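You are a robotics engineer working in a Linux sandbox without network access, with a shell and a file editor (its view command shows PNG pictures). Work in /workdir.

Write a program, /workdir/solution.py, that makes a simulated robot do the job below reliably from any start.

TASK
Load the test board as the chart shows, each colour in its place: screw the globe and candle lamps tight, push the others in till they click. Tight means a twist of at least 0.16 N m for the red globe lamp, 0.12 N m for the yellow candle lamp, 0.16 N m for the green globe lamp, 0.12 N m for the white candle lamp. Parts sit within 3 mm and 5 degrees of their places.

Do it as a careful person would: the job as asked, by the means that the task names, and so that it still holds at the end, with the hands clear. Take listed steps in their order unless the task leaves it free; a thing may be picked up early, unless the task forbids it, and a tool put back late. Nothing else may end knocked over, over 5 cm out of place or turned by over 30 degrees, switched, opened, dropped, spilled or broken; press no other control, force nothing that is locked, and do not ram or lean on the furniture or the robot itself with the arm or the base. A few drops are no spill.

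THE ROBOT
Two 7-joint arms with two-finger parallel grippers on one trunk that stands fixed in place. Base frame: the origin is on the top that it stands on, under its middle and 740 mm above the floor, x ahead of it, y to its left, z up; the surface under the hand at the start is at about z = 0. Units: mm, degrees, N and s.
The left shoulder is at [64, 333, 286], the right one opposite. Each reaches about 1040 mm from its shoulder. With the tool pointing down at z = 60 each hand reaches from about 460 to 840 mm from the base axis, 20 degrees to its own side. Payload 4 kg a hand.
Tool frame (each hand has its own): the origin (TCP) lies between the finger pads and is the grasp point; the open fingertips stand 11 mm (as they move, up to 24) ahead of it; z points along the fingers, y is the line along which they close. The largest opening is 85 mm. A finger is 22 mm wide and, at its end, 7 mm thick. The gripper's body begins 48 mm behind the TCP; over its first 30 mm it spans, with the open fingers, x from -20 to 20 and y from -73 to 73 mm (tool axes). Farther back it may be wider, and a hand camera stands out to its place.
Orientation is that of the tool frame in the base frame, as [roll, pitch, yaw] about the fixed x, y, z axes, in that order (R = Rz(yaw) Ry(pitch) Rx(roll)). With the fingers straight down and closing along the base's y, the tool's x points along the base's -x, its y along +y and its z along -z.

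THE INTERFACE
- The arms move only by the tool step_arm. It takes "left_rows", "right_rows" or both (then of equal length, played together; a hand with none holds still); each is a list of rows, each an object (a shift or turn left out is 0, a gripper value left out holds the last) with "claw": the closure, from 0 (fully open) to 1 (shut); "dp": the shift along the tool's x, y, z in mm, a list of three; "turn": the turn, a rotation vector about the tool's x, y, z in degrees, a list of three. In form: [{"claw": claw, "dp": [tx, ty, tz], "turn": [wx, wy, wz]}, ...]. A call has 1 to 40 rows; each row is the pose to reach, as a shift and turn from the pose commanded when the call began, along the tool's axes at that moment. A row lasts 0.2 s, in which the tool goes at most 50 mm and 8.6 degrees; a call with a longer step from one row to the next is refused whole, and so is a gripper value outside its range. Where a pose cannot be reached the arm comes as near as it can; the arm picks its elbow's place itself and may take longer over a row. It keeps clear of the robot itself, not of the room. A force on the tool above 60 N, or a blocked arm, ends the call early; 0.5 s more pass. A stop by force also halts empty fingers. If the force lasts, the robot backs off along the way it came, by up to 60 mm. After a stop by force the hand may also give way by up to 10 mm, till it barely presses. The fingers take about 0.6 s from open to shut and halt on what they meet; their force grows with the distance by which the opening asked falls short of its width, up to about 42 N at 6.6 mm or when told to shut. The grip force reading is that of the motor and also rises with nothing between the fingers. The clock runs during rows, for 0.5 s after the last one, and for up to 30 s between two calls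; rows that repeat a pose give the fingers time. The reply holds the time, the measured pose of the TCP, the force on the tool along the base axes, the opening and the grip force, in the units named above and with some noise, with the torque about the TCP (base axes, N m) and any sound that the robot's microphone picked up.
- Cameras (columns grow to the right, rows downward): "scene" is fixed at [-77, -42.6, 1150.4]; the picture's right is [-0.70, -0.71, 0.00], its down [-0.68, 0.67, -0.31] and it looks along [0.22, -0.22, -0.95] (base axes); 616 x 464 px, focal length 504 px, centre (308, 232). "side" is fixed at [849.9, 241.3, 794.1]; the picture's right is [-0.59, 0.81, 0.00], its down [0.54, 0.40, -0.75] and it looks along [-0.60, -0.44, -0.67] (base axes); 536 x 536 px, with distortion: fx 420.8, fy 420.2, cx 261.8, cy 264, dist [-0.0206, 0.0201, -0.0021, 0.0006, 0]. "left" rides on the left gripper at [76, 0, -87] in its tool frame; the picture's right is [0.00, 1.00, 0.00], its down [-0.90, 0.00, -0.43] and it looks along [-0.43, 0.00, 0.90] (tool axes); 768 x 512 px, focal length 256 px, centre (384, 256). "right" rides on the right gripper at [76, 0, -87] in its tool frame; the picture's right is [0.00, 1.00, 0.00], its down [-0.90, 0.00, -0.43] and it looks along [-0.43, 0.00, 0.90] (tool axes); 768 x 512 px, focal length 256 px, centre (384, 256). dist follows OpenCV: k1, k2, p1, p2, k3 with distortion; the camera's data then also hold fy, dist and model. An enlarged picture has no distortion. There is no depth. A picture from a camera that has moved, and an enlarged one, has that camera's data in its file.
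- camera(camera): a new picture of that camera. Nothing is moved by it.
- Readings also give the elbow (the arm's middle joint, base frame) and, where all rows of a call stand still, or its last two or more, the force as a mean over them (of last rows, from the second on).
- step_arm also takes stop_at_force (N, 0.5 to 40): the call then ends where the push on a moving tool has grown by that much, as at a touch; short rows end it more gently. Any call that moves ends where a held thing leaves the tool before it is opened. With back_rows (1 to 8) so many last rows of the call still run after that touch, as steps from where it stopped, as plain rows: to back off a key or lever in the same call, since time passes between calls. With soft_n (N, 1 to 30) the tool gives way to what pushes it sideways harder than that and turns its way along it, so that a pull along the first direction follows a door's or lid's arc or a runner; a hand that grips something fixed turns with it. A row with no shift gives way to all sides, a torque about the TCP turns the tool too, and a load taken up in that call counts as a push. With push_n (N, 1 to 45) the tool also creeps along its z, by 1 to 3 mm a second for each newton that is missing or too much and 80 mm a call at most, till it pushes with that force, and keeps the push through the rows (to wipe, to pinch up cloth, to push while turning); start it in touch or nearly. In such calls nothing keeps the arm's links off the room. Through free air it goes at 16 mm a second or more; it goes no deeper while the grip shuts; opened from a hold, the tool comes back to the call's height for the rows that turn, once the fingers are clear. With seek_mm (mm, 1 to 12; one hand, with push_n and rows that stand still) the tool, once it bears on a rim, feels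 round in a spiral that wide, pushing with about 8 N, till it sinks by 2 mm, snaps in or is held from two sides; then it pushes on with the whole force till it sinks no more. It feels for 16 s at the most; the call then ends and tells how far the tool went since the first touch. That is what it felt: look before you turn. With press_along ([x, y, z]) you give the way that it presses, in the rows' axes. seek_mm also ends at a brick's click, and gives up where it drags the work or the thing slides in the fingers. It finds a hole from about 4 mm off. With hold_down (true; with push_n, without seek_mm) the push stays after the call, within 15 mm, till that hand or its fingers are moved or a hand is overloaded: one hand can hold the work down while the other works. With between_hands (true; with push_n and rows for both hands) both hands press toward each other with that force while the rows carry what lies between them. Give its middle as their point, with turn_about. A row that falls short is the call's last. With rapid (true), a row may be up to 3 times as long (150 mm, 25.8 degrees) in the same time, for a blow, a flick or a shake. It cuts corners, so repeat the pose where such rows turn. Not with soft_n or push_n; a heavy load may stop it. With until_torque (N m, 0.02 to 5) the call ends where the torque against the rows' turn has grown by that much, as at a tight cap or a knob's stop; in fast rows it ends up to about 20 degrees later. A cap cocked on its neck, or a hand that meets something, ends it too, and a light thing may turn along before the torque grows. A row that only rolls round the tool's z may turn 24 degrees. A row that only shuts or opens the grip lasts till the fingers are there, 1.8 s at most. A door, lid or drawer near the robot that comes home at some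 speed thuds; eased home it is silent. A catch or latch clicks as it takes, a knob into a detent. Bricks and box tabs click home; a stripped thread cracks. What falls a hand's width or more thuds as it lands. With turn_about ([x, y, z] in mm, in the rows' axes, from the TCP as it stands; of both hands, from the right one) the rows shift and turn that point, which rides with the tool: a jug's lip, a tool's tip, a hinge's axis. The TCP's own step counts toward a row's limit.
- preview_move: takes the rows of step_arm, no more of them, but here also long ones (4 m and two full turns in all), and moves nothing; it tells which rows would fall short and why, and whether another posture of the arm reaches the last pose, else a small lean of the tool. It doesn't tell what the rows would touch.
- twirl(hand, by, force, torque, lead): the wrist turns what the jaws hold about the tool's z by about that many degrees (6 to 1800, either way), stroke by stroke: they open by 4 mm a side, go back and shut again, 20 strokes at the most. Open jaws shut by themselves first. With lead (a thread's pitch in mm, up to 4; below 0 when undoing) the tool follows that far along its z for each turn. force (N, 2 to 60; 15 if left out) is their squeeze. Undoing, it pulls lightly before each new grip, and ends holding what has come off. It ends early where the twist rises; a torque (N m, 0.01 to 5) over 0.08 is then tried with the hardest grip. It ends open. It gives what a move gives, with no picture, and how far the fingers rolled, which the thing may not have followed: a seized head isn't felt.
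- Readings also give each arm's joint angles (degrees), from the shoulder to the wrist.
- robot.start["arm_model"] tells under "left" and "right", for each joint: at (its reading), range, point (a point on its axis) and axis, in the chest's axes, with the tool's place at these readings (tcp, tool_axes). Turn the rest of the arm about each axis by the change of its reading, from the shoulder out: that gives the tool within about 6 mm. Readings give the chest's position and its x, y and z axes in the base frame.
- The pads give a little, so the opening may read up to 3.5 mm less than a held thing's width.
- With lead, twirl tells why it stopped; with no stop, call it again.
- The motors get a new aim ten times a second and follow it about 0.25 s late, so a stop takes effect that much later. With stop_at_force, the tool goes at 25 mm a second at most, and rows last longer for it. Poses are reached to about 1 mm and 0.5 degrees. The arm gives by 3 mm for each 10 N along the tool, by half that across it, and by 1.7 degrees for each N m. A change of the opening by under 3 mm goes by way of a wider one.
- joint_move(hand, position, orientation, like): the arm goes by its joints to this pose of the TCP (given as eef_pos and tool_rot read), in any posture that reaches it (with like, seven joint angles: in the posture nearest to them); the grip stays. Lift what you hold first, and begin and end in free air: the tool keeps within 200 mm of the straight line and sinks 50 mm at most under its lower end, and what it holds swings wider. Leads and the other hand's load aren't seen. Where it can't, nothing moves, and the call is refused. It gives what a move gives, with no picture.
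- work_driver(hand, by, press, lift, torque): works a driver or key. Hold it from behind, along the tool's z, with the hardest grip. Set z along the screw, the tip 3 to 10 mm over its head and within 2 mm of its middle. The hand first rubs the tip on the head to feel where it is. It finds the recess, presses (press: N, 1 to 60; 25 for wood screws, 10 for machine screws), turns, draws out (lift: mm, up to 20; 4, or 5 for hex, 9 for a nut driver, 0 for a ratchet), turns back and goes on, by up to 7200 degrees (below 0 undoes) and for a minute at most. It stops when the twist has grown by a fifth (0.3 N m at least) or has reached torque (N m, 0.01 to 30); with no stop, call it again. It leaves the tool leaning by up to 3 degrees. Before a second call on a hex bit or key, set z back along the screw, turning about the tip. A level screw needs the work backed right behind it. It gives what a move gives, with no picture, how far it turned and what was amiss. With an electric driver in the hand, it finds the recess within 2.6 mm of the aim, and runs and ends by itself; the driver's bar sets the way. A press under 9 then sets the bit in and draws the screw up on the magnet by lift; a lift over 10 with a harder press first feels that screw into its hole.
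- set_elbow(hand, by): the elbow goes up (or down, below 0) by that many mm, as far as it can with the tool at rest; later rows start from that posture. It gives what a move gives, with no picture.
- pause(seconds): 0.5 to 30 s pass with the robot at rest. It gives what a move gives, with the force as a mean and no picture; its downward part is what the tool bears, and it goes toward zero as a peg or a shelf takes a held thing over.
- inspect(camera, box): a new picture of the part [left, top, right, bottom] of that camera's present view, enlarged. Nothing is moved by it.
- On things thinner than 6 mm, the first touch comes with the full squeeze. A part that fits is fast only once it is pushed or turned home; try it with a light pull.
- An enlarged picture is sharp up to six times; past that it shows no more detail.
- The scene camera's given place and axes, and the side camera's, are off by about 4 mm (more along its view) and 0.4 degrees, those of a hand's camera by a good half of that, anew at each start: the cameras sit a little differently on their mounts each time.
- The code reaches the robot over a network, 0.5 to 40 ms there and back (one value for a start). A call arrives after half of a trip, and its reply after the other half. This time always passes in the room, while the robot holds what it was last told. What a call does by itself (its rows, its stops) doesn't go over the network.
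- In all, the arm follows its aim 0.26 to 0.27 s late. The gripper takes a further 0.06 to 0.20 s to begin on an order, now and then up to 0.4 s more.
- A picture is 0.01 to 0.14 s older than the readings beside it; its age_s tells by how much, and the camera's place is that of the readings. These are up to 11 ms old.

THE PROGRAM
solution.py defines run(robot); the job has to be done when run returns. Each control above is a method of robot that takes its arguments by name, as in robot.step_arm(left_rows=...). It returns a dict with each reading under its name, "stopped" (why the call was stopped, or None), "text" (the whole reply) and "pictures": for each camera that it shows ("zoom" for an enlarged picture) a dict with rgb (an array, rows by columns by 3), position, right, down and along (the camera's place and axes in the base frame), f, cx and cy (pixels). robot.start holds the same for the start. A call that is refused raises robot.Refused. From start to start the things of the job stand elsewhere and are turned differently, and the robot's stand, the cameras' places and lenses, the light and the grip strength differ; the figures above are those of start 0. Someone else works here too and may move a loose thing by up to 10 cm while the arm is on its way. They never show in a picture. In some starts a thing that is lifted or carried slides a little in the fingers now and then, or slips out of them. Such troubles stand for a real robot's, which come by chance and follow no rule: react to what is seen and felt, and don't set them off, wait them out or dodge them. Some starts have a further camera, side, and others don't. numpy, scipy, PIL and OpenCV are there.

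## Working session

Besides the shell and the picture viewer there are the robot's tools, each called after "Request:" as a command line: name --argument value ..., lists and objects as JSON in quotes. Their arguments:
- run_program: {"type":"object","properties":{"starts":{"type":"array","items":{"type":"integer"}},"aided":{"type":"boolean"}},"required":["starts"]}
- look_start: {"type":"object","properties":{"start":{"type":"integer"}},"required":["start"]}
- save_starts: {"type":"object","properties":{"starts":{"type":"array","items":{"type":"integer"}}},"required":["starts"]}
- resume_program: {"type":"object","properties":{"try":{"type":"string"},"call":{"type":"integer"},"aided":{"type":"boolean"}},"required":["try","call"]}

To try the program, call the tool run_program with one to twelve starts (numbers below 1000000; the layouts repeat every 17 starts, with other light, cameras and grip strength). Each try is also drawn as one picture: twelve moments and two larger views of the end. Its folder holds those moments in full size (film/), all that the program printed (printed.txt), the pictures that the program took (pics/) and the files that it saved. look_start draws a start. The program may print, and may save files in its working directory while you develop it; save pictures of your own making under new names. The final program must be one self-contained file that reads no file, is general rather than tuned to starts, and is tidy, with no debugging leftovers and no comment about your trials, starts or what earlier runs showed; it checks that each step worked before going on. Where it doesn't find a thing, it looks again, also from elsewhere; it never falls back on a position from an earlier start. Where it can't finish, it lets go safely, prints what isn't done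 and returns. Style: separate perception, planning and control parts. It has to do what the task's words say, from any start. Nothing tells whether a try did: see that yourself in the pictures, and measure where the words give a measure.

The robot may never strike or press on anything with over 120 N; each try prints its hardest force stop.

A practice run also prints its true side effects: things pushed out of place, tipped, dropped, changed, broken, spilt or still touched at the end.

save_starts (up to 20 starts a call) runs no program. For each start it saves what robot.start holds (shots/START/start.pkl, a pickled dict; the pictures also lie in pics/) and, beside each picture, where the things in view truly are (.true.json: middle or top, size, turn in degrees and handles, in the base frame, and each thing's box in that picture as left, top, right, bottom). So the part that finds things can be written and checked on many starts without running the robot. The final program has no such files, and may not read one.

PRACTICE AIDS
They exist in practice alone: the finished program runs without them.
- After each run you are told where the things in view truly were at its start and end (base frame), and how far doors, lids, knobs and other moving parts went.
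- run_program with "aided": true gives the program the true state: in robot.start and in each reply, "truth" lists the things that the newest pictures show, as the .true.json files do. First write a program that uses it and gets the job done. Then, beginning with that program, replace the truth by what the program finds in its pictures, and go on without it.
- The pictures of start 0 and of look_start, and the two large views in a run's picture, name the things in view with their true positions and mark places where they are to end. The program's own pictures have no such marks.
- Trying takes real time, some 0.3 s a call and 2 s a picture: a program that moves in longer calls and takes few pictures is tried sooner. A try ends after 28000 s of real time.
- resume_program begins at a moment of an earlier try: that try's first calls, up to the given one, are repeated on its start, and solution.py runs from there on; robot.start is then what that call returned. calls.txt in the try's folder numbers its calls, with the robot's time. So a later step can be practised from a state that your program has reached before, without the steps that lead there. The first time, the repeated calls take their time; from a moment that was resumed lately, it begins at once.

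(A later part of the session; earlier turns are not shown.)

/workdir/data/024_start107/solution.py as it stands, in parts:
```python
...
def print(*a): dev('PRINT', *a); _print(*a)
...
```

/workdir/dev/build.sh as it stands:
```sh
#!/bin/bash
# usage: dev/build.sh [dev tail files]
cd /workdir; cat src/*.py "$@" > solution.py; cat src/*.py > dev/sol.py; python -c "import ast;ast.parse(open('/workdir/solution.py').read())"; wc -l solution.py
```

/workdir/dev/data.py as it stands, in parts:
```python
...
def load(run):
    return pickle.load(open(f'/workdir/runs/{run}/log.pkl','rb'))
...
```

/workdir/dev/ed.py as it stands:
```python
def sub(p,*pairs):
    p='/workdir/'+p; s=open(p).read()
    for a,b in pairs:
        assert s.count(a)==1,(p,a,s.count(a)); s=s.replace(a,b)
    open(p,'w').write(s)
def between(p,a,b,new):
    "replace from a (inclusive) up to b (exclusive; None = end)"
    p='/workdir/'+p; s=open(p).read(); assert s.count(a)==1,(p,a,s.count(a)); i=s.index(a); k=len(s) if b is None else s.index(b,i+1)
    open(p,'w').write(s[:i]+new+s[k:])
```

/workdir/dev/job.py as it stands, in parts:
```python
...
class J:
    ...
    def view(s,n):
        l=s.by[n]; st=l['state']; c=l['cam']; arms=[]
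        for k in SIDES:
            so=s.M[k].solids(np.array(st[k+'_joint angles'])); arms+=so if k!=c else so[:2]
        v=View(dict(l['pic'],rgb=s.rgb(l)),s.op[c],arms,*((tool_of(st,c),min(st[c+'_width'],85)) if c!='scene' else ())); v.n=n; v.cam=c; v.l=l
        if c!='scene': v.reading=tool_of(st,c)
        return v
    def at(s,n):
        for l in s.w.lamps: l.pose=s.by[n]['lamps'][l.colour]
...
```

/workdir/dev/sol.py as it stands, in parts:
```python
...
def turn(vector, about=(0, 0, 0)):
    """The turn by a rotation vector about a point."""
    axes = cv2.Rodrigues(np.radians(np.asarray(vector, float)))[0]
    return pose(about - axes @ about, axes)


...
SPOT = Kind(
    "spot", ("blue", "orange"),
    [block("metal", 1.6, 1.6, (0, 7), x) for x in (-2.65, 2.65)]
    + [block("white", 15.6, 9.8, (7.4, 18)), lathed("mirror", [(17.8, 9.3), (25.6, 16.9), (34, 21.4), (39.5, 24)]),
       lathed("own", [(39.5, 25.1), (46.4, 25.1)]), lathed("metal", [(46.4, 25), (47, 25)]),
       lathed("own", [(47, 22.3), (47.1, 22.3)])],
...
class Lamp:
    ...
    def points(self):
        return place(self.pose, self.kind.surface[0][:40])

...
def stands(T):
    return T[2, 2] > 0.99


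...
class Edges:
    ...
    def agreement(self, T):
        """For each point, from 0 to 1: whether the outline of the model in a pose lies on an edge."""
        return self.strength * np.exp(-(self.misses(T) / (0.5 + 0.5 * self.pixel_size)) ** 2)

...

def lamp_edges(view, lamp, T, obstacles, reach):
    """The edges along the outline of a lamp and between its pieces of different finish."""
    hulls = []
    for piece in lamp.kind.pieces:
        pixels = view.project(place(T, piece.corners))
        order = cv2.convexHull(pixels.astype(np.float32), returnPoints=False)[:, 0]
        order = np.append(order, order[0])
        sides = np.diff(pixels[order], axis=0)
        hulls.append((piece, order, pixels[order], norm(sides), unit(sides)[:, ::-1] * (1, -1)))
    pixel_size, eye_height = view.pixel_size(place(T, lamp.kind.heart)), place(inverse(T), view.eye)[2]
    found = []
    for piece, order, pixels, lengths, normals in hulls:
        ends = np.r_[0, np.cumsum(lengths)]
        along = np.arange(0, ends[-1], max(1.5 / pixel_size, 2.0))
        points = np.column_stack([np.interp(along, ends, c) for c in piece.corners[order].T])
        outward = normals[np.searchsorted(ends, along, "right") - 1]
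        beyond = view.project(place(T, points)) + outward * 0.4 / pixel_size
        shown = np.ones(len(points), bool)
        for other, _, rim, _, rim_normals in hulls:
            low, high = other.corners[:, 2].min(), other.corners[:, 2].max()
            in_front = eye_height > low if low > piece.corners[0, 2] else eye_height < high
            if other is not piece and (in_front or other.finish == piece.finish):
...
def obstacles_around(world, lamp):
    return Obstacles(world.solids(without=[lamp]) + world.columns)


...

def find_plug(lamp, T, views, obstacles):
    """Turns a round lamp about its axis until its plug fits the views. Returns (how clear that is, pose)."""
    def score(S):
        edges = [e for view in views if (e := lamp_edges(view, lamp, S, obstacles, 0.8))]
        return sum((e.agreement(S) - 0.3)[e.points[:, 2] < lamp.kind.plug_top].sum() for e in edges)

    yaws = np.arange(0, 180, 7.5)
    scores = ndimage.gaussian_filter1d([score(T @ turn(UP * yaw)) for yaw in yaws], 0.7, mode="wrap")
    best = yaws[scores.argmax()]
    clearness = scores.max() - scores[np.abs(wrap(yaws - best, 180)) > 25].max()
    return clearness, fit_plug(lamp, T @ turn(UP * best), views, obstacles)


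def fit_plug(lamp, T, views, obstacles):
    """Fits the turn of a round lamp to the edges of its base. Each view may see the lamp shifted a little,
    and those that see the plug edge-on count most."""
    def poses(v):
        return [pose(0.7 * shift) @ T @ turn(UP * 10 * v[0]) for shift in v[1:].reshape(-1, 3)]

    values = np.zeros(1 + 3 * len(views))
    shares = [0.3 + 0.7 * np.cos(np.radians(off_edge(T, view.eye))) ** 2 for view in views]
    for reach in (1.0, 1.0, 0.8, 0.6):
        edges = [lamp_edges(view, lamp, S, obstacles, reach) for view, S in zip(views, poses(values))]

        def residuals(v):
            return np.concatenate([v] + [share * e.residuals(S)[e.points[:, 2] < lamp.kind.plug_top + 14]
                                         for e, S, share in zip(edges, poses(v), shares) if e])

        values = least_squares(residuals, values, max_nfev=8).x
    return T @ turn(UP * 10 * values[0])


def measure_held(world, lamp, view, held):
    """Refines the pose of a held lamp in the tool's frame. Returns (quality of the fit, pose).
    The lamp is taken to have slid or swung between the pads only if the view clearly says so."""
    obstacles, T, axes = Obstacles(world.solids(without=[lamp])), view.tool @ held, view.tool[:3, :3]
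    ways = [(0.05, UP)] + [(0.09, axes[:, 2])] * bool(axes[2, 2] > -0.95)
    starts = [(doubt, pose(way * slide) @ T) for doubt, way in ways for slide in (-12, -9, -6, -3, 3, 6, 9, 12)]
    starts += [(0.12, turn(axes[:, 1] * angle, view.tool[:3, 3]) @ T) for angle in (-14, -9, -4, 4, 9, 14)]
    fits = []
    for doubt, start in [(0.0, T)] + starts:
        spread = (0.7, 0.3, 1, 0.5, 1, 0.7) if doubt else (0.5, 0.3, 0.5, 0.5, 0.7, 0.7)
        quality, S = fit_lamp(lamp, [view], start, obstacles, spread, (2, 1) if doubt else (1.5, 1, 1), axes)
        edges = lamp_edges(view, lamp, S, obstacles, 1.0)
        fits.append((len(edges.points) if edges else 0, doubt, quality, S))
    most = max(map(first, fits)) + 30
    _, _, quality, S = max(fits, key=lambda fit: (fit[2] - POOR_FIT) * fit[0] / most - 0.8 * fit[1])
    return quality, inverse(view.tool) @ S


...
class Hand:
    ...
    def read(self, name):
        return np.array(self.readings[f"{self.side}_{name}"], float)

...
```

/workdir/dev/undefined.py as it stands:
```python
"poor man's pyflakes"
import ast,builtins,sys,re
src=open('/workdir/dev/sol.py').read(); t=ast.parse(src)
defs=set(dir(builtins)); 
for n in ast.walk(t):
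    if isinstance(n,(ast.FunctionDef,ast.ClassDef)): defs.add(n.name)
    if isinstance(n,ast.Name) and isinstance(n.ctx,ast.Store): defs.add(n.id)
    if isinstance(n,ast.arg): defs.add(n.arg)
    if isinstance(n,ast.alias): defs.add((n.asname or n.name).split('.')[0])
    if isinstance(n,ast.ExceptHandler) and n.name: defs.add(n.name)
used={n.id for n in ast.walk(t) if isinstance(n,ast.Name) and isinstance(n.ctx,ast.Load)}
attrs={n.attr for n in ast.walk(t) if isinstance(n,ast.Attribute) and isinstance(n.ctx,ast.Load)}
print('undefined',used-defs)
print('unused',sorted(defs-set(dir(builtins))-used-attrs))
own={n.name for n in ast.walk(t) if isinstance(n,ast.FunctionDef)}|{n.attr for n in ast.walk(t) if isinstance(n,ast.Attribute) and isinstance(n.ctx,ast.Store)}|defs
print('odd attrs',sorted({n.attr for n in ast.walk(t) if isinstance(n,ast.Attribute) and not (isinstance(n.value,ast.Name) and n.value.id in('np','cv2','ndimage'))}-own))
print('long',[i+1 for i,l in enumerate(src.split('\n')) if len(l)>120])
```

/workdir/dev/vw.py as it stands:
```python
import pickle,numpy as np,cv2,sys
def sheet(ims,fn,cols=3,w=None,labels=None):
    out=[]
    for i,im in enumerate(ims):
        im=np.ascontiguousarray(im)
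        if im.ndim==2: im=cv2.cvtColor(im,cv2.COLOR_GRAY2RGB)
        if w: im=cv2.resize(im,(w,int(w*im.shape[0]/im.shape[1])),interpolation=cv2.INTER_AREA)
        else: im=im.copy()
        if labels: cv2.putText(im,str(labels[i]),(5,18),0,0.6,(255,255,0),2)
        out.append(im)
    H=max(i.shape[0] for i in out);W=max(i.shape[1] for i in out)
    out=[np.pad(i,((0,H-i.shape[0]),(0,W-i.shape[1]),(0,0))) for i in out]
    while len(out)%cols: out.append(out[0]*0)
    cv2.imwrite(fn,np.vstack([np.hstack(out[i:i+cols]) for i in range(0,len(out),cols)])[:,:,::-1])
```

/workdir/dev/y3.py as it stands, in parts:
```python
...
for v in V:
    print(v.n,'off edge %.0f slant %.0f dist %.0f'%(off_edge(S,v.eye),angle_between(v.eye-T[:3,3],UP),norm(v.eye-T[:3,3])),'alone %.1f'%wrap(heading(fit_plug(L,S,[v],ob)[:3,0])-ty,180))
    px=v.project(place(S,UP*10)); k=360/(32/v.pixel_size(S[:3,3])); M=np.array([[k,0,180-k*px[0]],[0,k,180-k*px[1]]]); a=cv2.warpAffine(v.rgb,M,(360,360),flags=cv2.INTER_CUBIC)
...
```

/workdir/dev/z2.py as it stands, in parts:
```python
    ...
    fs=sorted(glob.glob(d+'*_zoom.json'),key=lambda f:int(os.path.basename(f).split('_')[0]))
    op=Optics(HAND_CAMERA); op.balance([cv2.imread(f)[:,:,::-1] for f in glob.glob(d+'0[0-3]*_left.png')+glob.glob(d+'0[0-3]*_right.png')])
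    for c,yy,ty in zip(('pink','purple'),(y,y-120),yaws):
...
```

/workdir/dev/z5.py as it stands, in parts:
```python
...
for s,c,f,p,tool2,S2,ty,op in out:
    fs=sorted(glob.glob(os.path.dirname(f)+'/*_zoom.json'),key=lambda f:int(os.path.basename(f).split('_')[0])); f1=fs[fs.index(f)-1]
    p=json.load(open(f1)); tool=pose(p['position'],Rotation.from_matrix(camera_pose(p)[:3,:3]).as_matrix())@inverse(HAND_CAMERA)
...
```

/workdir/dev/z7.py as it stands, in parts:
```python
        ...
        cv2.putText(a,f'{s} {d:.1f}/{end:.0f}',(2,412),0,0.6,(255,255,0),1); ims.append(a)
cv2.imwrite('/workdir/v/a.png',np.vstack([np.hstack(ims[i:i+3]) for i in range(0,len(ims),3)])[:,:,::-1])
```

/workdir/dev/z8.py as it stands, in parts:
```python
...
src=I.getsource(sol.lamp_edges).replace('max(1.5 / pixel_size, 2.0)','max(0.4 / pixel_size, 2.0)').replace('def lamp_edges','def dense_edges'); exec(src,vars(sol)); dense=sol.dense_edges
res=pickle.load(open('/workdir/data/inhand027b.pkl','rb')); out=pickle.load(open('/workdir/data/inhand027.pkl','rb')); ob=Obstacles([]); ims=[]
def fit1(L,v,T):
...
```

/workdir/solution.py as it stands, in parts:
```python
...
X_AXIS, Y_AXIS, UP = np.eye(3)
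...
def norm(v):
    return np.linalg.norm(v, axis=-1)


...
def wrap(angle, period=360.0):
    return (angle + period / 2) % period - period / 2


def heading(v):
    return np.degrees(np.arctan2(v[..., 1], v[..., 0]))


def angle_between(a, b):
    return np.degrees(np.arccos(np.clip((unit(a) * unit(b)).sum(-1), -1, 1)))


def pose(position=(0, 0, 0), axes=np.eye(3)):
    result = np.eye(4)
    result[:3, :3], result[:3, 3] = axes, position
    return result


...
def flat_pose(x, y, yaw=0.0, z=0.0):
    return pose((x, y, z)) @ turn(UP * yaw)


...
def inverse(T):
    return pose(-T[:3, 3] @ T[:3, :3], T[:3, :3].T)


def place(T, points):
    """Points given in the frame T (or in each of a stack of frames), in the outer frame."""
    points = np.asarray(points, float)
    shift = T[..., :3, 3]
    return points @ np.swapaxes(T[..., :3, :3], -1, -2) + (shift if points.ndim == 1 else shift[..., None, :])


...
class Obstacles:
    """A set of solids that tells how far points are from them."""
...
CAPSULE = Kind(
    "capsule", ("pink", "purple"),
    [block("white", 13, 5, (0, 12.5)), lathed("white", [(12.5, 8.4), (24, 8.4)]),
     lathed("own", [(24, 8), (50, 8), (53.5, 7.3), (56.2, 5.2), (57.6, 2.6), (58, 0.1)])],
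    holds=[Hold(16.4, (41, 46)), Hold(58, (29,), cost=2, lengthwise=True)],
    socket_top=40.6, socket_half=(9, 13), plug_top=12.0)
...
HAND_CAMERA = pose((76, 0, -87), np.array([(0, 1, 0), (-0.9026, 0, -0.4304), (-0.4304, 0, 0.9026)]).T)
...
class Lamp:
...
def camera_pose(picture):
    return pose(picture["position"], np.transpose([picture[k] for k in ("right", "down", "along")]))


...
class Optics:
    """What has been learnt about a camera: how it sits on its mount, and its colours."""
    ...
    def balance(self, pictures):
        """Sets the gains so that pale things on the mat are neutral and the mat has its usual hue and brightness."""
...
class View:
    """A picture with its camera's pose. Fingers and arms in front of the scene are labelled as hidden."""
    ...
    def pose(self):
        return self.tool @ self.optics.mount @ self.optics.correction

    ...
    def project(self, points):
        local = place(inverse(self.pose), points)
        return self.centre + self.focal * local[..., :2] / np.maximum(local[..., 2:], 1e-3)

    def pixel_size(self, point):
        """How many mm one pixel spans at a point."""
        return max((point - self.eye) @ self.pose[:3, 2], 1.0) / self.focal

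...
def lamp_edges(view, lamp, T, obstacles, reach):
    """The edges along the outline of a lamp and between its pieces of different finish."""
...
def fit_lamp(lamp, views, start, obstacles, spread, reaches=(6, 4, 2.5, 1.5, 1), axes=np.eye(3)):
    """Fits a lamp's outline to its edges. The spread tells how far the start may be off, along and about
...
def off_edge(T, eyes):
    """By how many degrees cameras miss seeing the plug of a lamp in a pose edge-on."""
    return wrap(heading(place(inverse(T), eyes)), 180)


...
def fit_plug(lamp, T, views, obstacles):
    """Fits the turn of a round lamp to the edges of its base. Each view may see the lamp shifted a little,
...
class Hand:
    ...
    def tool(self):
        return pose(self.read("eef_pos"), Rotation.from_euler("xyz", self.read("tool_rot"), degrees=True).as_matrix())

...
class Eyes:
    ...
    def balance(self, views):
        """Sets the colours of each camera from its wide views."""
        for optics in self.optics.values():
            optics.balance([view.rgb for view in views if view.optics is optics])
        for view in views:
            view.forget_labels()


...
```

```bash
cd /workdir; md5sum solution.py; cat > dev/z9.py <<'E'
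from job import *
import json
d='/workdir/runs/027_start225/pics/'
fs=sorted(glob.glob(d+'*_zoom.json'),key=lambda f:int(os.path.basename(f).split('_')[0])); i=[os.path.basename(f) for f in fs].index('626_zoom.json')
op=Optics(HAND_CAMERA); op.balance([cv2.imread(f)[:,:,::-1] for f in glob.glob(d+'0[0-3]*_right.png')]); L=Lamp(CAPSULE,'pink'); ob=Obstacles([]); ims=[]; V=[]
T=flat_pose(228,-624,109,0)
for f in fs[i-8:i-1]:
    p=json.load(open(f)); tool=pose(p['position'],Rotation.from_matrix(camera_pose(p)[:3,:3]).as_matrix())@inverse(HAND_CAMERA)
    if norm(tool[:2,3]-T[:2,3])>200: continue
    v=View(dict(p,rgb=cv2.imread(f[:-4]+'png')[:,:,::-1].copy()),op,[],tool,85)
    q,S=fit_lamp(L,[v],T,ob,(3,3,2,0.01,0.01,0.01)); P=fit_plug(L,S,[v],ob)
    print(os.path.basename(f),'q %.2f'%q,'offedge %.0f slant %.0f dist %.0f'%(off_edge(S,v.eye),angle_between(v.eye-T[:3,3],UP),norm(v.eye-T[:3,3])),'alone %.1f'%wrap(heading(P[:3,0])-109,180))
    px=v.project(place(S,UP*10)); k=300/(30/v.pixel_size(S[:3,3])); M=np.array([[k,0,150-k*px[0]],[0,k,150-k*px[1]]]); a=cv2.warpAffine(v.rgb,M,(300,300),flags=cv2.INTER_CUBIC); b=a.copy()
    e=lamp_edges(v,L,S,ob,1.0)
    if e:
      for p,w,q in zip(e.found,e.strength,v.project(place(S,e.points))):
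        cv2.circle(a,tuple(map(int,(q-px)*k+150)),1,(255,0,255),-1); cv2.circle(a,tuple(map(int,(p-px)*k+150)),1,(255,255,0) if w>.3 else (255,0,0),-1)
    ims.append(np.vstack([b,a]))
cv2.imwrite('/workdir/v/a.png',np.hstack(ims)[:,:,::-1])
E
cd dev; OMP_NUM_THREADS=1 python z9.py
```

```text
295dfa210eab1ea34d963245d33069d1  solution.py
614_zoom.json q 0.66 offedge -49 slant 22 dist 199 alone -1.1
617_zoom.json q 0.76 offedge -49 slant 29 dist 157 alone -1.5
```

View /workdir/v/a.png

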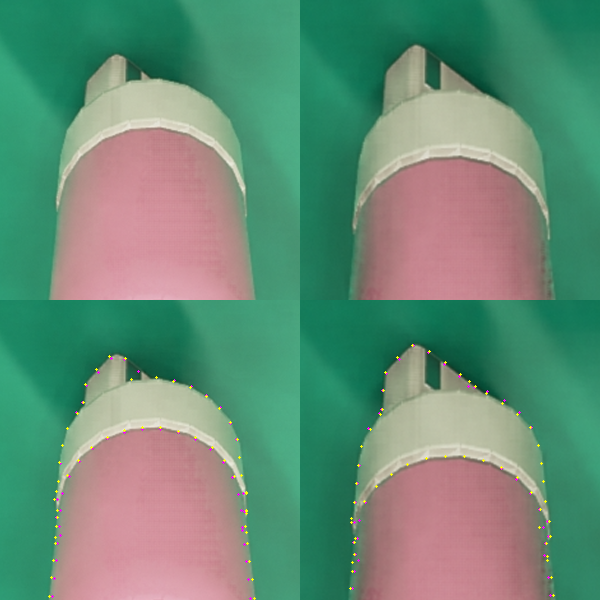

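```bash
cd /workdir; sed -i 's/>200: continue/>330: continue/; s/fs\[i-8:i-1\]/fs[i-7:i-3]/' dev/z9.py; cd dev; OMP_NUM_THREADS=1 python z9.py; cat ../src/44_looks.py
```

```text
604_zoom.json q 0.61 offedge -53 slant 49 dist 376 alone -1.7
607_zoom.json q 0.66 offedge 44 slant 46 dist 351 alone -0.0
610_zoom.json q 0.70 offedge -3 slant 50 dist 385 alone -0.2
@functools.lru_cache(maxsize=None)
def free_field():
    """For each pixel of a hand camera, how many pixels away the picture's rim or the open fingers are."""
    picture = dict(f=HAND_FOCAL, cx=HAND_PICTURE[0] / 2, cy=HAND_PICTURE[1] / 2, rgb=np.zeros((*HAND_PICTURE[::-1], 3)))
    free = ~View(picture, Optics(HAND_CAMERA), opening=FULL_OPENING).covered
    return ndimage.distance_transform_edt(np.pad(free[1:-1, 1:-1], 1))


def foresee(tools, points):
    """For each tool pose and each point: the room around it in the hand camera's picture (mm), and its depth."""
    cameras = tools @ HAND_CAMERA
    local = (points - cameras[:, None, :3, 3]) @ cameras[:, :3, :3]
    depth = np.maximum(local[..., 2], 1.0)
    pixels = np.clip(HAND_FOCAL * local[..., :2] / depth[..., None] + HAND_PICTURE / 2, 0, HAND_PICTURE - 1).astype(int)
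    return free_field()[pixels[..., 1], pixels[..., 0]] * depth / HAND_FOCAL, depth


def zoom_frame(tool, points, margin):
    """The part of a hand camera's picture that shows some points with a margin: [left, top, right, bottom]."""
    local = place(inverse(tool @ HAND_CAMERA), points)
    scale = HAND_FOCAL / np.maximum(local[:, 2:], 20.0)
    pixels = local[:, :2] * scale + HAND_PICTURE / 2
    low, high = (pixels - margin * scale).min(0), (pixels + margin * scale).max(0)
    size = np.round(HAND_PICTURE * np.clip(((high - low) / HAND_PICTURE).max(), 1 / 6, 1))
    corner = np.round(np.clip((low + high - size) / 2, 0, HAND_PICTURE - size))
    return [int(value) for value in (*corner, *(corner + size))]


def plan_overview(router, state, cells, need, visited):
    """A path to the viewpoint that best shows the cells still in need of a look, or None."""
    tools = router.model.viewpoints
    tools = tools[tools[:, 2, 3] == SURVEY_HEIGHT]
    room, depth = foresee(tools, cells)
    steep = angle_between((tools @ HAND_CAMERA)[:, None, :3, 3] - cells, UP) < 55
    gain = ((room > 25) & (depth < 560) & steep) @ need
    for tool in visited:
        gain *= np.clip(norm(tools[:, :3, 3] - tool[:3, 3]) / 150, 0.2, 1)
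    order = np.argsort(-gain / (6 + router.effort(state, tools)))
    return router.first_reachable(state, tools[order[gain[order] > 0.06 * len(cells)]])


def from_other_sides(views, centre):
    """A wish for a look: across the lines along which earlier views saw a point."""
    def cost(cameras):
        eyes = cameras[:, :3, 3]
        return sum(2.5 * np.cos(np.radians(heading(eyes - centre) - heading(view.eye - centre))) ** 2
                   + 4 * (norm(eyes - view.eye) < 60) for view in views)
    return cost


def turned_otherwise(views):
    """A wish for a look: with the camera turned away from how it was in earlier views."""
    return lambda cameras: sum(4 * np.maximum(cameras[:, :3, 0] @ view.pose[:3, 0], 0)
                               + 4 * (norm(cameras[:, :3, 3] - view.eye) < 60) for view in views)


def edge_on(T):
    """A wish for a look: at the narrow side of the plug of a lamp in a pose."""
    return lambda cameras: np.minimum((off_edge(T, cameras[:, :3, 3]) / 10) ** 2, 8)


def plan_look(router, state, points, slant, wish, blockers, details):
    """A path to a viewpoint that shows some points from close by at about a slant from above, or None.
    Some details should not be hidden, and wish(poses of the camera) gives a further cost."""
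    tools = router.model.viewpoints
    cameras = tools @ HAND_CAMERA
    sight = cameras[:, :3, 3] - points.mean(0)
    cost = 0.25 * router.effort(state, tools) + norm(sight) / 160 + ((angle_between(sight, UP) - slant) / 12) ** 2
    cost += wish(cameras)
    cost[foresee(tools, points)[0].min(1) < 20] = np.inf
    best = [i for i in np.argsort(cost)[:300] if cost[i] < np.inf]
    if not best:
        return None
    hidden = blockers.hides(cameras[best, None, :3, 3], details).mean(1)
    return router.first_reachable(state, tools[best][np.argsort(cost[best] + 7 * hidden)])


def plan_parking(world, model):
    """The state in which an idle arm is least in the way: drawn up, and turned outward as far as there is room."""
    room = Obstacles(world.surroundings())
    for bearing in np.sign(model.foot[1]) * np.arange(60, -11, -10) * (world.board is not None):
        tool = model.upright(model.foot + place(turn(UP * bearing), (PARKING_RADIUS, 0, PARKING_HEIGHT)))
        if room.distance(place(tool, hand_points(round(FULL_OPENING)))).min() > 25:
            break
    return ArmState(tool, model.posture(tool), FULL_OPENING)


def stopovers(model):
    """Easy states high in front of an arm, by way of which it may change its posture."""
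    for radius, bearing in ((400, -10), (330, -40), (480, -30)):
        offset = place(turn(UP * bearing * np.sign(model.foot[1])), (radius, 0, PARKING_HEIGHT))
        tool = model.upright(model.foot + offset)
        yield ArmState(tool, model.posture(tool), FULL_OPENING)
```

View /workdir/v/a.png

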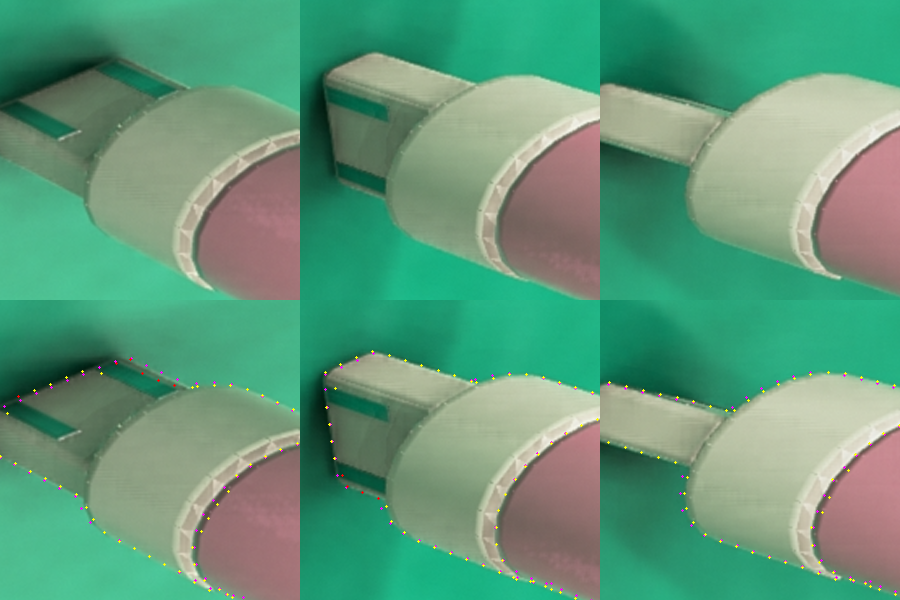

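```bash
cd /workdir; cat > dev/z10.py <<'E'
"collect capsule examine views of run 027 (standing, unmoved)"
from job import *
import json
ST={221:((112,-631,102),(213,154,55)),228:((221,-222,42),(408,165,20)),229:((437,-235,158),(513,641,-92)),231:((437,-404,-144),(67,63,164)),234:((206,-330,-42),None),226:(None,(386,217,-169)),222:(None,(120,17,95)),223:((144,-188,77),(419,-68,49)),224:((47,-165,-159),(195,421,-162)),225:((228,-624,109),(439,118,-120)),227:((480,-622,27),(179,-69,110)),230:((556,-326,42),(209,315,-5))}
out=pickle.load(open('/workdir/data/inhand027.pkl','rb')); sets=[]; ob=Obstacles([])
for s,c,f,p,tool,S,ty,op in out:
    st=ST[s][c=='purple']
    if not st: continue
    fs=sorted(glob.glob(os.path.dirname(f)+'/*_zoom.json'),key=lambda f:int(os.path.basename(f).split('_')[0])); i=fs.index(f); T=flat_pose(*st); L=Lamp(CAPSULE,c); V=[]
    for g in fs[i-8:i-3]:
        p=json.load(open(g)); tool=pose(p['position'],Rotation.from_matrix(camera_pose(p)[:3,:3]).as_matrix())@inverse(HAND_CAMERA)
        v=View(dict(p,rgb=cv2.imread(g[:-4]+'png')[:,:,::-1].copy()),op,[],tool,85)
        if norm(v.project(place(T,UP*29))-v.size/2)<120 and v.focal>1000: V.append(v)
    if len(V)<2: print(s,c,'few'); continue
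    q,S=fit_lamp(L,V,T,ob,(4,4,3,0.01,0.01,0.01))
    # stand in for the calibration: turn each camera so that the lamp falls into place
    for v in V:
        q1,S1=fit_lamp(L,[v],S,ob,(2,2,2,0.01,0.01,0.01)); v.tool=pose(S[:3,3]-S1[:3,3])@v.tool
    sets.append((s,c,V,S)); print(s,c,len(V),'q %.2f'%q,[round(float(off_edge(S,v.eye))) for v in V],' '.join('%5.1f'%wrap(heading(fit_plug(L,S@turn(UP*a),V,ob)[:3,0])-st[2],180) for a in (-7,-4,0,4,7)),'|',' '.join('%5.1f'%wrap(heading(find_plug(L,S@turn(UP*a),V,ob)[1][:3,0])-st[2],180) for a in (0,2.5,5)))
pickle.dump(sets,open('/workdir/data/bench027.pkl','wb'))
E
cd dev; OMP_NUM_THREADS=1 python z10.py
```

```text
221 pink 3 q 0.63 [-83, 6, 6]  -0.3  -0.1   0.1   0.2   0.3 |   0.1   0.2  -0.1
221 purple 3 q 0.37 [34, -50, 2]   0.4   0.7   1.6   3.0   3.5 |   1.6   2.8   3.4
228 pink 3 q 0.41 [-29, 58, -4]  -1.0  -0.7  -0.3  -0.2   0.2 |  -0.3  -0.1  -0.7
228 purple 3 q 0.57 [78, 8, 4]  -0.0   0.1   0.2   0.6   0.6 |   0.2   0.4   0.1
229 pink 3 q 0.37 [-64, 32, 8]  -0.5  -0.3  -0.0   0.2   0.5 |  -0.0   0.1  -0.2
229 purple 3 q 0.47 [-52, 40, 4]  -0.9  -0.8  -0.6  -0.4   0.1 |  -0.6  -0.5  -0.7
231 pink 3 q 0.58 [23, -79, 1]   0.6   0.7   1.0   1.1   1.3 |   1.0   1.1   0.8
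231 purple 3 q 0.44 [8, -69, -1]  -0.8  -0.7   0.5   0.6   0.7 |   0.5   0.5  -0.7
234 pink 3 q 0.29 [-33, 46, 2]  -1.9  -1.3  -1.2  -1.1  -0.7 |  -1.2  -1.1  -1.2
226 purple 3 q 0.48 [87, -41, 11]  -1.0  -0.8  -0.5  -0.0   0.3 |  -0.5  -0.2  -0.5
222 purple 3 q 0.47 [41, -50, 5]  -1.4  -1.2  -0.7  -0.3  -0.1 |  -0.7  -0.4  -1.0
223 pink 3 q 0.30 [37, -51, -2]  -3.0  -1.5   0.9   1.8   5.4 |   0.9   1.0  -0.1
223 purple 4 q 0.37 [88, 10, -60, -3]   0.6   0.5   0.7   0.9   1.1 |   0.7   0.8   0.6
224 pink 3 q 0.24 [12, -64, -2]  -0.5  -0.1   0.1   0.7   1.0 |   0.1   0.1  -0.1
224 purple 3 q 0.68 [77, -45, -45]  -2.1  -1.2  -0.4   0.5   1.7 |  -0.4   0.1  -1.2
225 pink 3 q 0.42 [-53, 44, -3]  -0.4  -0.3  -0.2   0.1   0.3 |  -0.2  -0.1  -0.2
225 purple 3 q 0.36 [3, -78, -2]  -0.7  -0.6  -0.4   0.0   0.1 |  -0.4  -0.0  -0.5
227 pink 3 q 0.60 [64, -32, 2]  -0.9  -0.6  -0.4  -0.2  -0.1 |  -0.4  -0.3  -0.5
227 purple 3 q 0.56 [17, -73, 6]   0.6   0.8   1.0   1.3   1.5 |   1.0   1.2   0.8
230 pink 3 q 0.64 [-90, 6, 1]  -0.9  -0.8  -0.7  -0.6   0.1 |  -0.7  -0.6  -0.8
230 purple 3 q 0.64 [-69, 4, 4]  -0.3  -0.2  -0.0   0.1   0.2 |  -0.0   0.0  -0.1
```

```bash
cd /workdir; cat dev/data.py; ls shots | tr '\n' ' '; ls runs/*/job.pkl data/*/job.pkl | tr '\n' ' '
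```

```text
import sys; sys.path.insert(0,'/workdir/dev')
import pickle,glob,json,re,time
import numpy as np, cv2
from vw import sheet
def load(run):
    return pickle.load(open(f'/workdir/runs/{run}/log.pkl','rb'))
def runs(n): return sorted([p.split('/')[-2] for p in glob.glob(f'/workdir/runs/{n}_start*/log.pkl')],key=lambda s:int(s.split('start')[1]))
def truth(D):
    T={}
    for l in D['log']:
        for t in l['state'].get('truth',[]):
            k=t['name'].split()[0] if t['name'].endswith('lamp') else t['name']+(str(t['centre'][1]) if 'carrier' in t['name'] else '')
            T[k]=t
    return T
def proj(p,X):
    d=np.atleast_2d(X)-p['position']; z=d@p['along']
    return np.c_[p['cx']+p['f']*(d@p['right'])/z,p['cy']+p['f']*(d@p['down'])/z],z
from scipy.spatial.transform import Rotation as Rot
def tool_of(st,s):
    import sol
    return sol.pose(st[s+'_eef_pos'],Rot.from_euler('xyz',st[s+'_tool_rot'],degrees=True).as_matrix())
def views_of(D,filt=lambda l:True):
    import sol
    op={c:sol.Optics(sol.HAND_CAMERA if c!='scene' else sol.camera_pose([l for l in D['log'] if l['cam']=='scene'][0]['pic'])) for c in('left','right','scene')}; models={s:sol.ArmModel(D['start'],s) for s in sol.SIDES}
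    for c in op: op[c].balance([l['pic']['rgb'] for l in D['log'] if l['cam']==c and l['box'] is None][:3])
    V=[]
    for l in D['log']:
        if not filt(l): continue
        st=l['state']; c=l['cam']; arms=[]
        for s in sol.SIDES:
            so=models[s].solids(np.array(st[s+'_joint angles'])); arms+=so if s!=c else so[:2]
        v=sol.View(l['pic'],op[c],arms,*((tool_of(st,c),st[c+'_width']) if c!='scene' else ()))
        v.tag=l['tag']; v.cam=c; V.append(v)
    return V
PAL=np.array([(60,40,60),(128,128,128),(255,255,255),(0,0,0),(255,0,0),(255,140,0),(255,255,0),(0,255,0),(0,90,60),(0,230,255),(0,0,255),(150,0,220),(255,150,200),(90,70,20)],np.uint8)
def draw_lamp(im,view,lamp,T,col=(255,255,0)):
    import sol
    for pc in lamp.kind.pieces:
        h=cv2.convexHull((view.project(sol.place(T,pc.corners))*16).astype(np.int32)); cv2.polylines(im,[h],True,col,1,cv2.LINE_AA,4)
def lamp_err(lamp,T,t):
    import sol
    c=lamp.kind.corners; mid=sol.place(T,(c.min(0)+c.max(0))/2)
    return mid-t['centre'], sol.angle_between(T[:3,2],sol.UP), t.get('tilt',0)
0 1 10 1000 11 12 13 14 15 16 17 18 2 20 21 3 34 35 4 5 5003 6 7 77777 8 9 data/023_start106/job.pkl data/023_start108/job.pkl data/023_start111/job.pkl data/023_start113/job.pkl data/024_start107/job.pkl data/024_start118/job.pkl runs/010_start0/job.pkl runs/011_start1/job.pkl runs/011_start11/job.pkl runs/011_start16/job.pkl runs/011_start4/job.pkl runs/013_start18/job.pkl runs/013_start19/job.pkl runs/013_start20/job.pkl runs/013_start22/job.pkl runs/013_start23/job.pkl runs/013_start24/job.pkl runs/013_start25/job.pkl runs/013_start26/job.pkl runs/013_start29/job.pkl runs/013_start30/job.pkl runs/013_start31/job.pkl runs/013_start32/job.pkl runs/015_start39/job.pkl runs/016_start34/job.pkl runs/016_start35/job.pkl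 runs/016_start37/job.pkl runs/016_start38/job.pkl runs/016_start40/job.pkl runs/016_start43/job.pkl runs/016_start44/job.pkl runs/016_start45/job.pkl runs/016_start46/job.pkl runs/016_start48/job.pkl runs/016_start49/job.pkl runs/016_start50/job.pkl runs/017_start51/job.pkl runs/019_start58/job.pkl runs/020_start53/job.pkl runs/020_start57/job.pkl runs/020_start59/job.pkl runs/020_start61/job.pkl runs/020_start64/job.pkl runs/020_start67/job.pkl runs/022_start111/job.pkl runs/022_start113/job.pkl runs/023_start106/job.pkl runs/023_start108/job.pkl runs/023_start111/job.pkl runs/023_start113/job.pkl runs/024_start103/job.pkl runs/024_start105/job.pkl runs/024_start107/job.pkl runs/024_start114/job.pkl runs/024_start115/job.pkl runs/024_start116/job.pkl runs/024_start117/job.pkl runs/024_start118/job.pkl runs/025_start51/job.pkl runs/025_start58/job.pkl runs/026_start205/job.pkl runs/026_start206/job.pkl runs/026_start207/job.pkl runs/026_start208/job.pkl runs/026_start209/job.pkl runs/026_start210/job.pkl runs/026_start213/job.pkl runs/026_start215/job.pkl runs/026_start216/job.pkl runs/026_start218/job.pkl runs/026_start219/job.pkl runs/026_start220/job.pkl 
```

```bash
cd /workdir; cat > dev/z11.py <<'E'
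"bench plug views from logged runs, with the true turn"
from job import *
TR={}
for d in glob.glob('/workdir/shots/*'):
    n=int(os.path.basename(d))%17
    for f in glob.glob(d+'/**/*.true.json',recursive=True):
        D=json.load(open(f)); D=D if isinstance(D,list) else D.get('things',D)
        for t in D:
            if t['name'].endswith('lamp'): TR[n,t['name'].split()[0]]=t
sets=[]
for run in sorted(os.listdir('/workdir/runs')):
    if run[:3] not in('024','026') or not os.path.exists(f'/workdir/runs/{run}/job.pkl'): continue
    j=J(run); n=int(run.split('start')[1])%17
    for c in ('pink','purple','blue','orange'):
        pk=[l for l in j.log if l['tag']==f'pick:{c}']
        if not pk or (n,c) not in TR: continue
        pk=pk[0]; ls=[l for l in j.log if l['tag']==f'examine:{c}' and l['key']=='zoom' and pk['n']-22<l['n']<pk['n']]
        j.at(pk['n']); L=j.L[c]; T=L.pose; t=TR[n,c]
        if not stands(T) or norm(T[:2,3]-t['centre'][:2])>3 or len(ls)<3: continue
        V=[j.view(l['n']) for l in ls]
        for v in V: v.l=None; v.labels; v.covered=None
        sets.append((run,c,V,T,t['yaw'],obstacles_around(j.w,L)))
for kind in (CAPSULE,SPOT): print(kind.name,np.array([wrap(heading(T[:3,0])-y,180) for r,c,V,T,y,ob in sets if c in kind.colours]))
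pickle.dump(sets,open('/workdir/data/bench026.pkl','wb'))
E
cd dev; time OMP_NUM_THREADS=1 python z11.py
```

```text
capsule [ 0.1  0.8 -0.6  0.6  0.1 -1.7 -0.6 -1.1  0.8 -0.3  0.8 -1.1 -0.7  0.2  0.6 -0.9  0.3  1.6 -0.5 -0.5  0.2 -0.9  0.1 -0.3  0.   0.8  0.3  0.4 -0.  -0.4 -0.4  1.1 -0.   0.1  0.3 -0.  -0.3  0.9]
spot [-1.1  0.4  0.1  0.   0.4 -0.5 -0.5  0.1 -0.9 -1.4  3.7  0.6 -0.1  0.1  1.1  0.9  0.3  0.3  1.1 -1.9  0.7 -0.4  0.9 -0.2  0.1  0.2  0.1  0.4 -1.7 -0.1 -1.1 -0.4  0.9 -0.4  0.4  0.8 -7.9  0.2]
real	0m8.822s
user	0m6.781s
sys	0m1.462s
```

```bash
cd /workdir; cat > dev/z12.py <<'E'
from job import *
sets=pickle.load(open('/workdir/data/bench026.pkl','rb')); old=sol.fit_plug
def new(lamp,T,views,obstacles):
    shifts=[fit_lamp(lamp,[view],T,obstacles,(1.5,1.5,1.5,0,0,0),(2.5,1.5,1))[1][:3,3]-T[:3,3] for view in views]
    def poses(v): return [pose(start+0.7*shift)@T@turn(UP*10*v[0]) for start,shift in zip(shifts,v[1:].reshape(-1,3))]
    values=np.zeros(1+3*len(views)); shares=[0.3+0.7*np.cos(np.radians(off_edge(T,view.eye)))**2 for view in views]
    for reach in (1.0,1.0,0.8,0.6):
        edges=[lamp_edges(view,lamp,S,obstacles,reach) for view,S in zip(views,poses(values))]
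        def residuals(v): return np.concatenate([v]+[share*e.residuals(S)[e.points[:,2]<lamp.kind.plug_top+14] for e,S,share in zip(edges,poses(v),shares) if e])
        values=least_squares(residuals,values,max_nfev=8).x
    return T@turn(UP*10*values[0])
kind=CAPSULE if sys.argv[1]=='c' else SPOT
for noise in (0,0.6):
    E={'old':[],'new':[]}; rng=np.random.default_rng(1)
    for r,c,V,T,y,ob in sets:
        if c not in kind.colours: continue
        L=Lamp(kind,c); tools=[v.tool for v in V]
        for rep in range(2 if noise else 1):
            for v,t in zip(V,tools): v.tool=pose(rng.normal(0,noise,3))@t
            S=T@turn(UP*rng.uniform(0,180))
            for k,f in (('old',old),('new',new)):
                sol.fit_plug=f; E[k].append(wrap(heading(sol.find_plug(L,S,V,ob)[1][:3,0])-y,180))
        for v,t in zip(V,tools): v.tool=t
    for k,e in E.items(): a=np.sort(np.abs(e)); print(kind.name,noise,k,'median %.2f'%np.median(a),'worst',a[-7:])
E
cd dev; export OMP_NUM_THREADS=1; time (python z12.py c > ../v/o1.txt & python z12.py s > ../v/o2.txt; wait); cat ../v/o1.txt ../v/o2.txt
```

```text
capsule 0 old median 0.52 worst [1.2 1.2 1.5 1.6 1.7 1.7 1.8]
capsule 0 new median 0.47 worst [1.  1.1 1.1 1.3 1.7 1.9 2.1]
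capsule 0.6 old median 0.86 worst [ 2.   2.4  2.8  3.   4.   4.2 16.7]
capsule 0.6 new median 0.76 worst [ 1.8  2.1  2.6  2.9  3.6  4.  19.6]
spot 0 old median 0.59 worst [1.4 1.5 1.6 1.7 2.3 3.6 8.3]
spot 0 new median 0.59 worst [1.2 1.2 1.3 1.5 2.  2.7 3.7]
spot 0.6 old median 1.12 worst [ 3.9  4.3  4.6  4.7  4.8  8.4 18.1]
spot 0.6 new median 0.63 worst [1.5 1.7 1.9 1.9 2.  3.6 5.4]
real	2m1.261s
user	3m8.135s
sys	0m0.554s
```

```bash
cd /workdir; python - <<'E'
import sys; sys.path.insert(0,'dev')
from ed import sub, between
s=open('src/28_measure.py').read()
a=s.index('def find_plug'); b=s.index('def measure_held')
new='''def find_plug(lamp, T, views, obstacles):
    """Turns a round lamp about its axis until its plug fits the views, each of which may see it shifted a little.
    Returns (how clear that is, pose)."""
    seen = [fit_lamp(lamp, [view], T, obstacles, (1.5, 1.5, 1.5, 0, 0, 0), (2.5, 1.5, 1))[1] for view in views]

    def score(view, S):
        edges = lamp_edges(view, lamp, S, obstacles, 0.8)
        return (edges.agreement(S) - 0.3)[edges.points[:, 2] < lamp.kind.plug_top].sum() if edges else 0.0

    yaws = np.arange(0, 180, 7.5)
    scores = [sum(score(view, S @ turn(UP * yaw)) for view, S in zip(views, seen)) for yaw in yaws]
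    scores = ndimage.gaussian_filter1d(scores, 0.7, mode="wrap")
    best = yaws[scores.argmax()]
    clearness = scores.max() - scores[np.abs(wrap(yaws - best, 180)) > 25].max()
    return clearness, T @ turn(UP * (best + plug_turn(lamp, seen @ turn(UP * best), views, obstacles)))


def plug_turn(lamp, seen, views, obstacles):
    """By how much a round lamp is turned from the poses in which some views see it, going by the edges of its base.
    Views that see the plug edge-on count most."""
    def poses(v):
        return [pose(0.7 * shift) @ S @ turn(UP * 10 * v[0]) for S, shift in zip(seen, v[1:].reshape(-1, 3))]

    values = np.zeros(1 + 3 * len(views))
    shares = [0.3 + 0.7 * np.cos(np.radians(off_edge(S, view.eye))) ** 2 for view, S in zip(views, seen)]
    for reach in (1.0, 1.0, 0.8, 0.6):
        edges = [lamp_edges(view, lamp, S, obstacles, reach, spacing=0.6) for view, S in zip(views, poses(values))]

        def residuals(v):
            return np.concatenate([v] + [share * e.residuals(S)[e.points[:, 2] < lamp.kind.plug_top + 14]
                                         for e, S, share in zip(edges, poses(v), shares) if e])

        values = least_squares(residuals, values, max_nfev=8).x
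    return 10 * values[0]


'''
open('src/28_measure.py','w').write(s[:a]+new+s[b:])
sub('src/28_measure.py',('def lamp_edges(view, lamp, T, obstacles, reach):','def lamp_edges(view, lamp, T, obstacles, reach, spacing=1.5):'),('max(1.5 / pixel_size, 2.0)','max(spacing / pixel_size, 2.0)'))
E
cp dev/sol.py dev/sol_old.py; cat src/*.py > dev/sol.py
cat > dev/z12.py <<'E'
from job import *
import sol_old
sets=pickle.load(open('/workdir/data/bench026.pkl','rb'))
kind=CAPSULE if sys.argv[1]=='c' else SPOT
for noise in (0,0.6):
    E={'old':[],'new':[]}; C={'old':[],'new':[]}; rng=np.random.default_rng(1)
    for r,c,V,T,y,ob in sets:
        if c not in kind.colours: continue
        L=Lamp(kind,c); tools=[v.tool for v in V]
        for rep in range(2 if noise else 1):
            for v,t in zip(V,tools): v.tool=pose(rng.normal(0,noise,3))@t
            S=T@turn(UP*rng.uniform(0,180))
            for k,f in (('old',sol_old.find_plug),('new',find_plug)):
                cl,P=f(L,S,V,ob); E[k].append(wrap(heading(P[:3,0])-y,180)); C[k].append(cl)
        for v,t in zip(V,tools): v.tool=t
    for k,e in E.items(): a=np.sort(np.abs(e)); print(kind.name,noise,k,'median %.2f'%np.median(a),'worst',a[-7:],'clear',np.percentile(C[k],(0,10,50)))
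E
cd dev; export OMP_NUM_THREADS=1; time (python z12.py c > ../v/o1.txt & python z12.py s > ../v/o2.txt; wait); cat ../v/o1.txt ../v/o2.txt
```

```text
Traceback (most recent call last):
  File "<stdin>", line 43, in <module>
  File "/workdir/dev/ed.py", line 4, in sub
    assert s.count(a)==1,(p,a,s.count(a)); s=s.replace(a,b)
           ^^^^^^^^^^^^^
AssertionError: ('/workdir/src/28_measure.py', 'def lamp_edges(view, lamp, T, obstacles, reach):', 0)
Traceback (most recent call last):
  File "/workdir/dev/z12.py", line 14, in <module>
    cl,P=f(L,S,V,ob); E[k].append(wrap(heading(P[:3,0])-y,180)); C[k].append(cl)
         ~^^^^^^^^^^
  File "/workdir/dev/sol.py", line 1190, in find_plug
    return clearness, T @ turn(UP * (best + plug_turn(lamp, seen @ turn(UP * best), views, obstacles)))
                                            ~~~~~~~~~^^^^^^^^^^^^^^^^^^^^^^^^^^^^^^^^^^^^^^^^^^^^^^^^
  File "/workdir/dev/sol.py", line 1202, in plug_turn
    edges = [lamp_edges(view, lamp, S, obstacles, reach, spacing=0.6) for view, S in zip(views, poses(values))]
             ~~~~~~~~~~^^^^^^^^^^^^^^^^^^^^^^^^^^^^^^^^^^^^^^^^^^^^^^
TypeError: lamp_edges() got an unexpected keyword argument 'spacing'
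Traceback (most recent call last):
  File "/workdir/dev/z12.py", line 14, in <module>
    cl,P=f(L,S,V,ob); E[k].append(wrap(heading(P[:3,0])-y,180)); C[k].append(cl)
         ~^^^^^^^^^^
  File "/workdir/dev/sol.py", line 1190, in find_plug
    return clearness, T @ turn(UP * (best + plug_turn(lamp, seen @ turn(UP * best), views, obstacles)))
                                            ~~~~~~~~~^^^^^^^^^^^^^^^^^^^^^^^^^^^^^^^^^^^^^^^^^^^^^^^^
  File "/workdir/dev/sol.py", line 1202, in plug_turn
    edges = [lamp_edges(view, lamp, S, obstacles, reach, spacing=0.6) for view, S in zip(views, poses(values))]
             ~~~~~~~~~~^^^^^^^^^^^^^^^^^^^^^^^^^^^^^^^^^^^^^^^^^^^^^^
TypeError: lamp_edges() got an unexpected keyword argument 'spacing'

real	0m1.159s
user	0m1.573s
sys	0m0.376s
```

```bash
cd /workdir; grep -ln "def lamp_edges" src/*.py; python - <<'E'
import sys,glob; sys.path.insert(0,'dev')
from ed import sub
p=[f for f in glob.glob('src/*.py') if 'def lamp_edges' in open(f).read()][0]
sub(p,('def lamp_edges(view, lamp, T, obstacles, reach):','def lamp_edges(view, lamp, T, obstacles, reach, spacing=1.5):'),('max(1.5 / pixel_size, 2.0)','max(spacing / pixel_size, 2.0)'))
E
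cat src/*.py > dev/sol.py; cd dev; export OMP_NUM_THREADS=1; time (python z12.py c > ../v/o1.txt & python z12.py s > ../v/o2.txt; wait); cat ../v/o1.txt ../v/o2.txt
```

```text
src/24_fit.py
capsule 0 old median 0.52 worst [1.2 1.2 1.5 1.6 1.7 1.7 1.8] clear [ 9.5 10.5 13.8]
capsule 0 new median 0.36 worst [0.8 0.9 1.  1.1 1.3 1.4 2.2] clear [ 9.8 12.1 15.7]
capsule 0.6 old median 0.86 worst [ 2.   2.4  2.8  3.   4.   4.2 16.7] clear [1.9 5.4 9. ]
capsule 0.6 new median 0.39 worst [1.3 1.3 1.4 1.5 1.5 1.5 2.2] clear [ 9.7 12.2 16.3]
spot 0 old median 0.59 worst [1.4 1.5 1.6 1.7 2.3 3.6 8.3] clear [10.3 16.9 21.5]
spot 0 new median 0.49 worst [0.9 1.  1.2 1.3 1.3 1.5 3.8] clear [17.8 19.4 24. ]
spot 0.6 old median 1.12 worst [ 3.9  4.3  4.6  4.7  4.8  8.4 18.1] clear [ 0.9  5.4 12.2]
spot 0.6 new median 0.51 worst [1.3 1.4 1.5 1.5 1.5 3.5 3.9] clear [15.6 19.5 24.5]
real	1m54.530s
user	2m49.094s
sys	0m0.451s
```

```bash
cd /workdir; dev/build.sh; python dev/undefined.py | head -2; python dev/undefined.py | tail -1; cp -r src bak/src_1720; md5sum solution.py
```

```text
2596 solution.py
undefined set()
unused ['_', '__init__', '__str__', 'run']
long []
028ad04e2a55873d2a4e5ba32d098bb2  solution.py
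```

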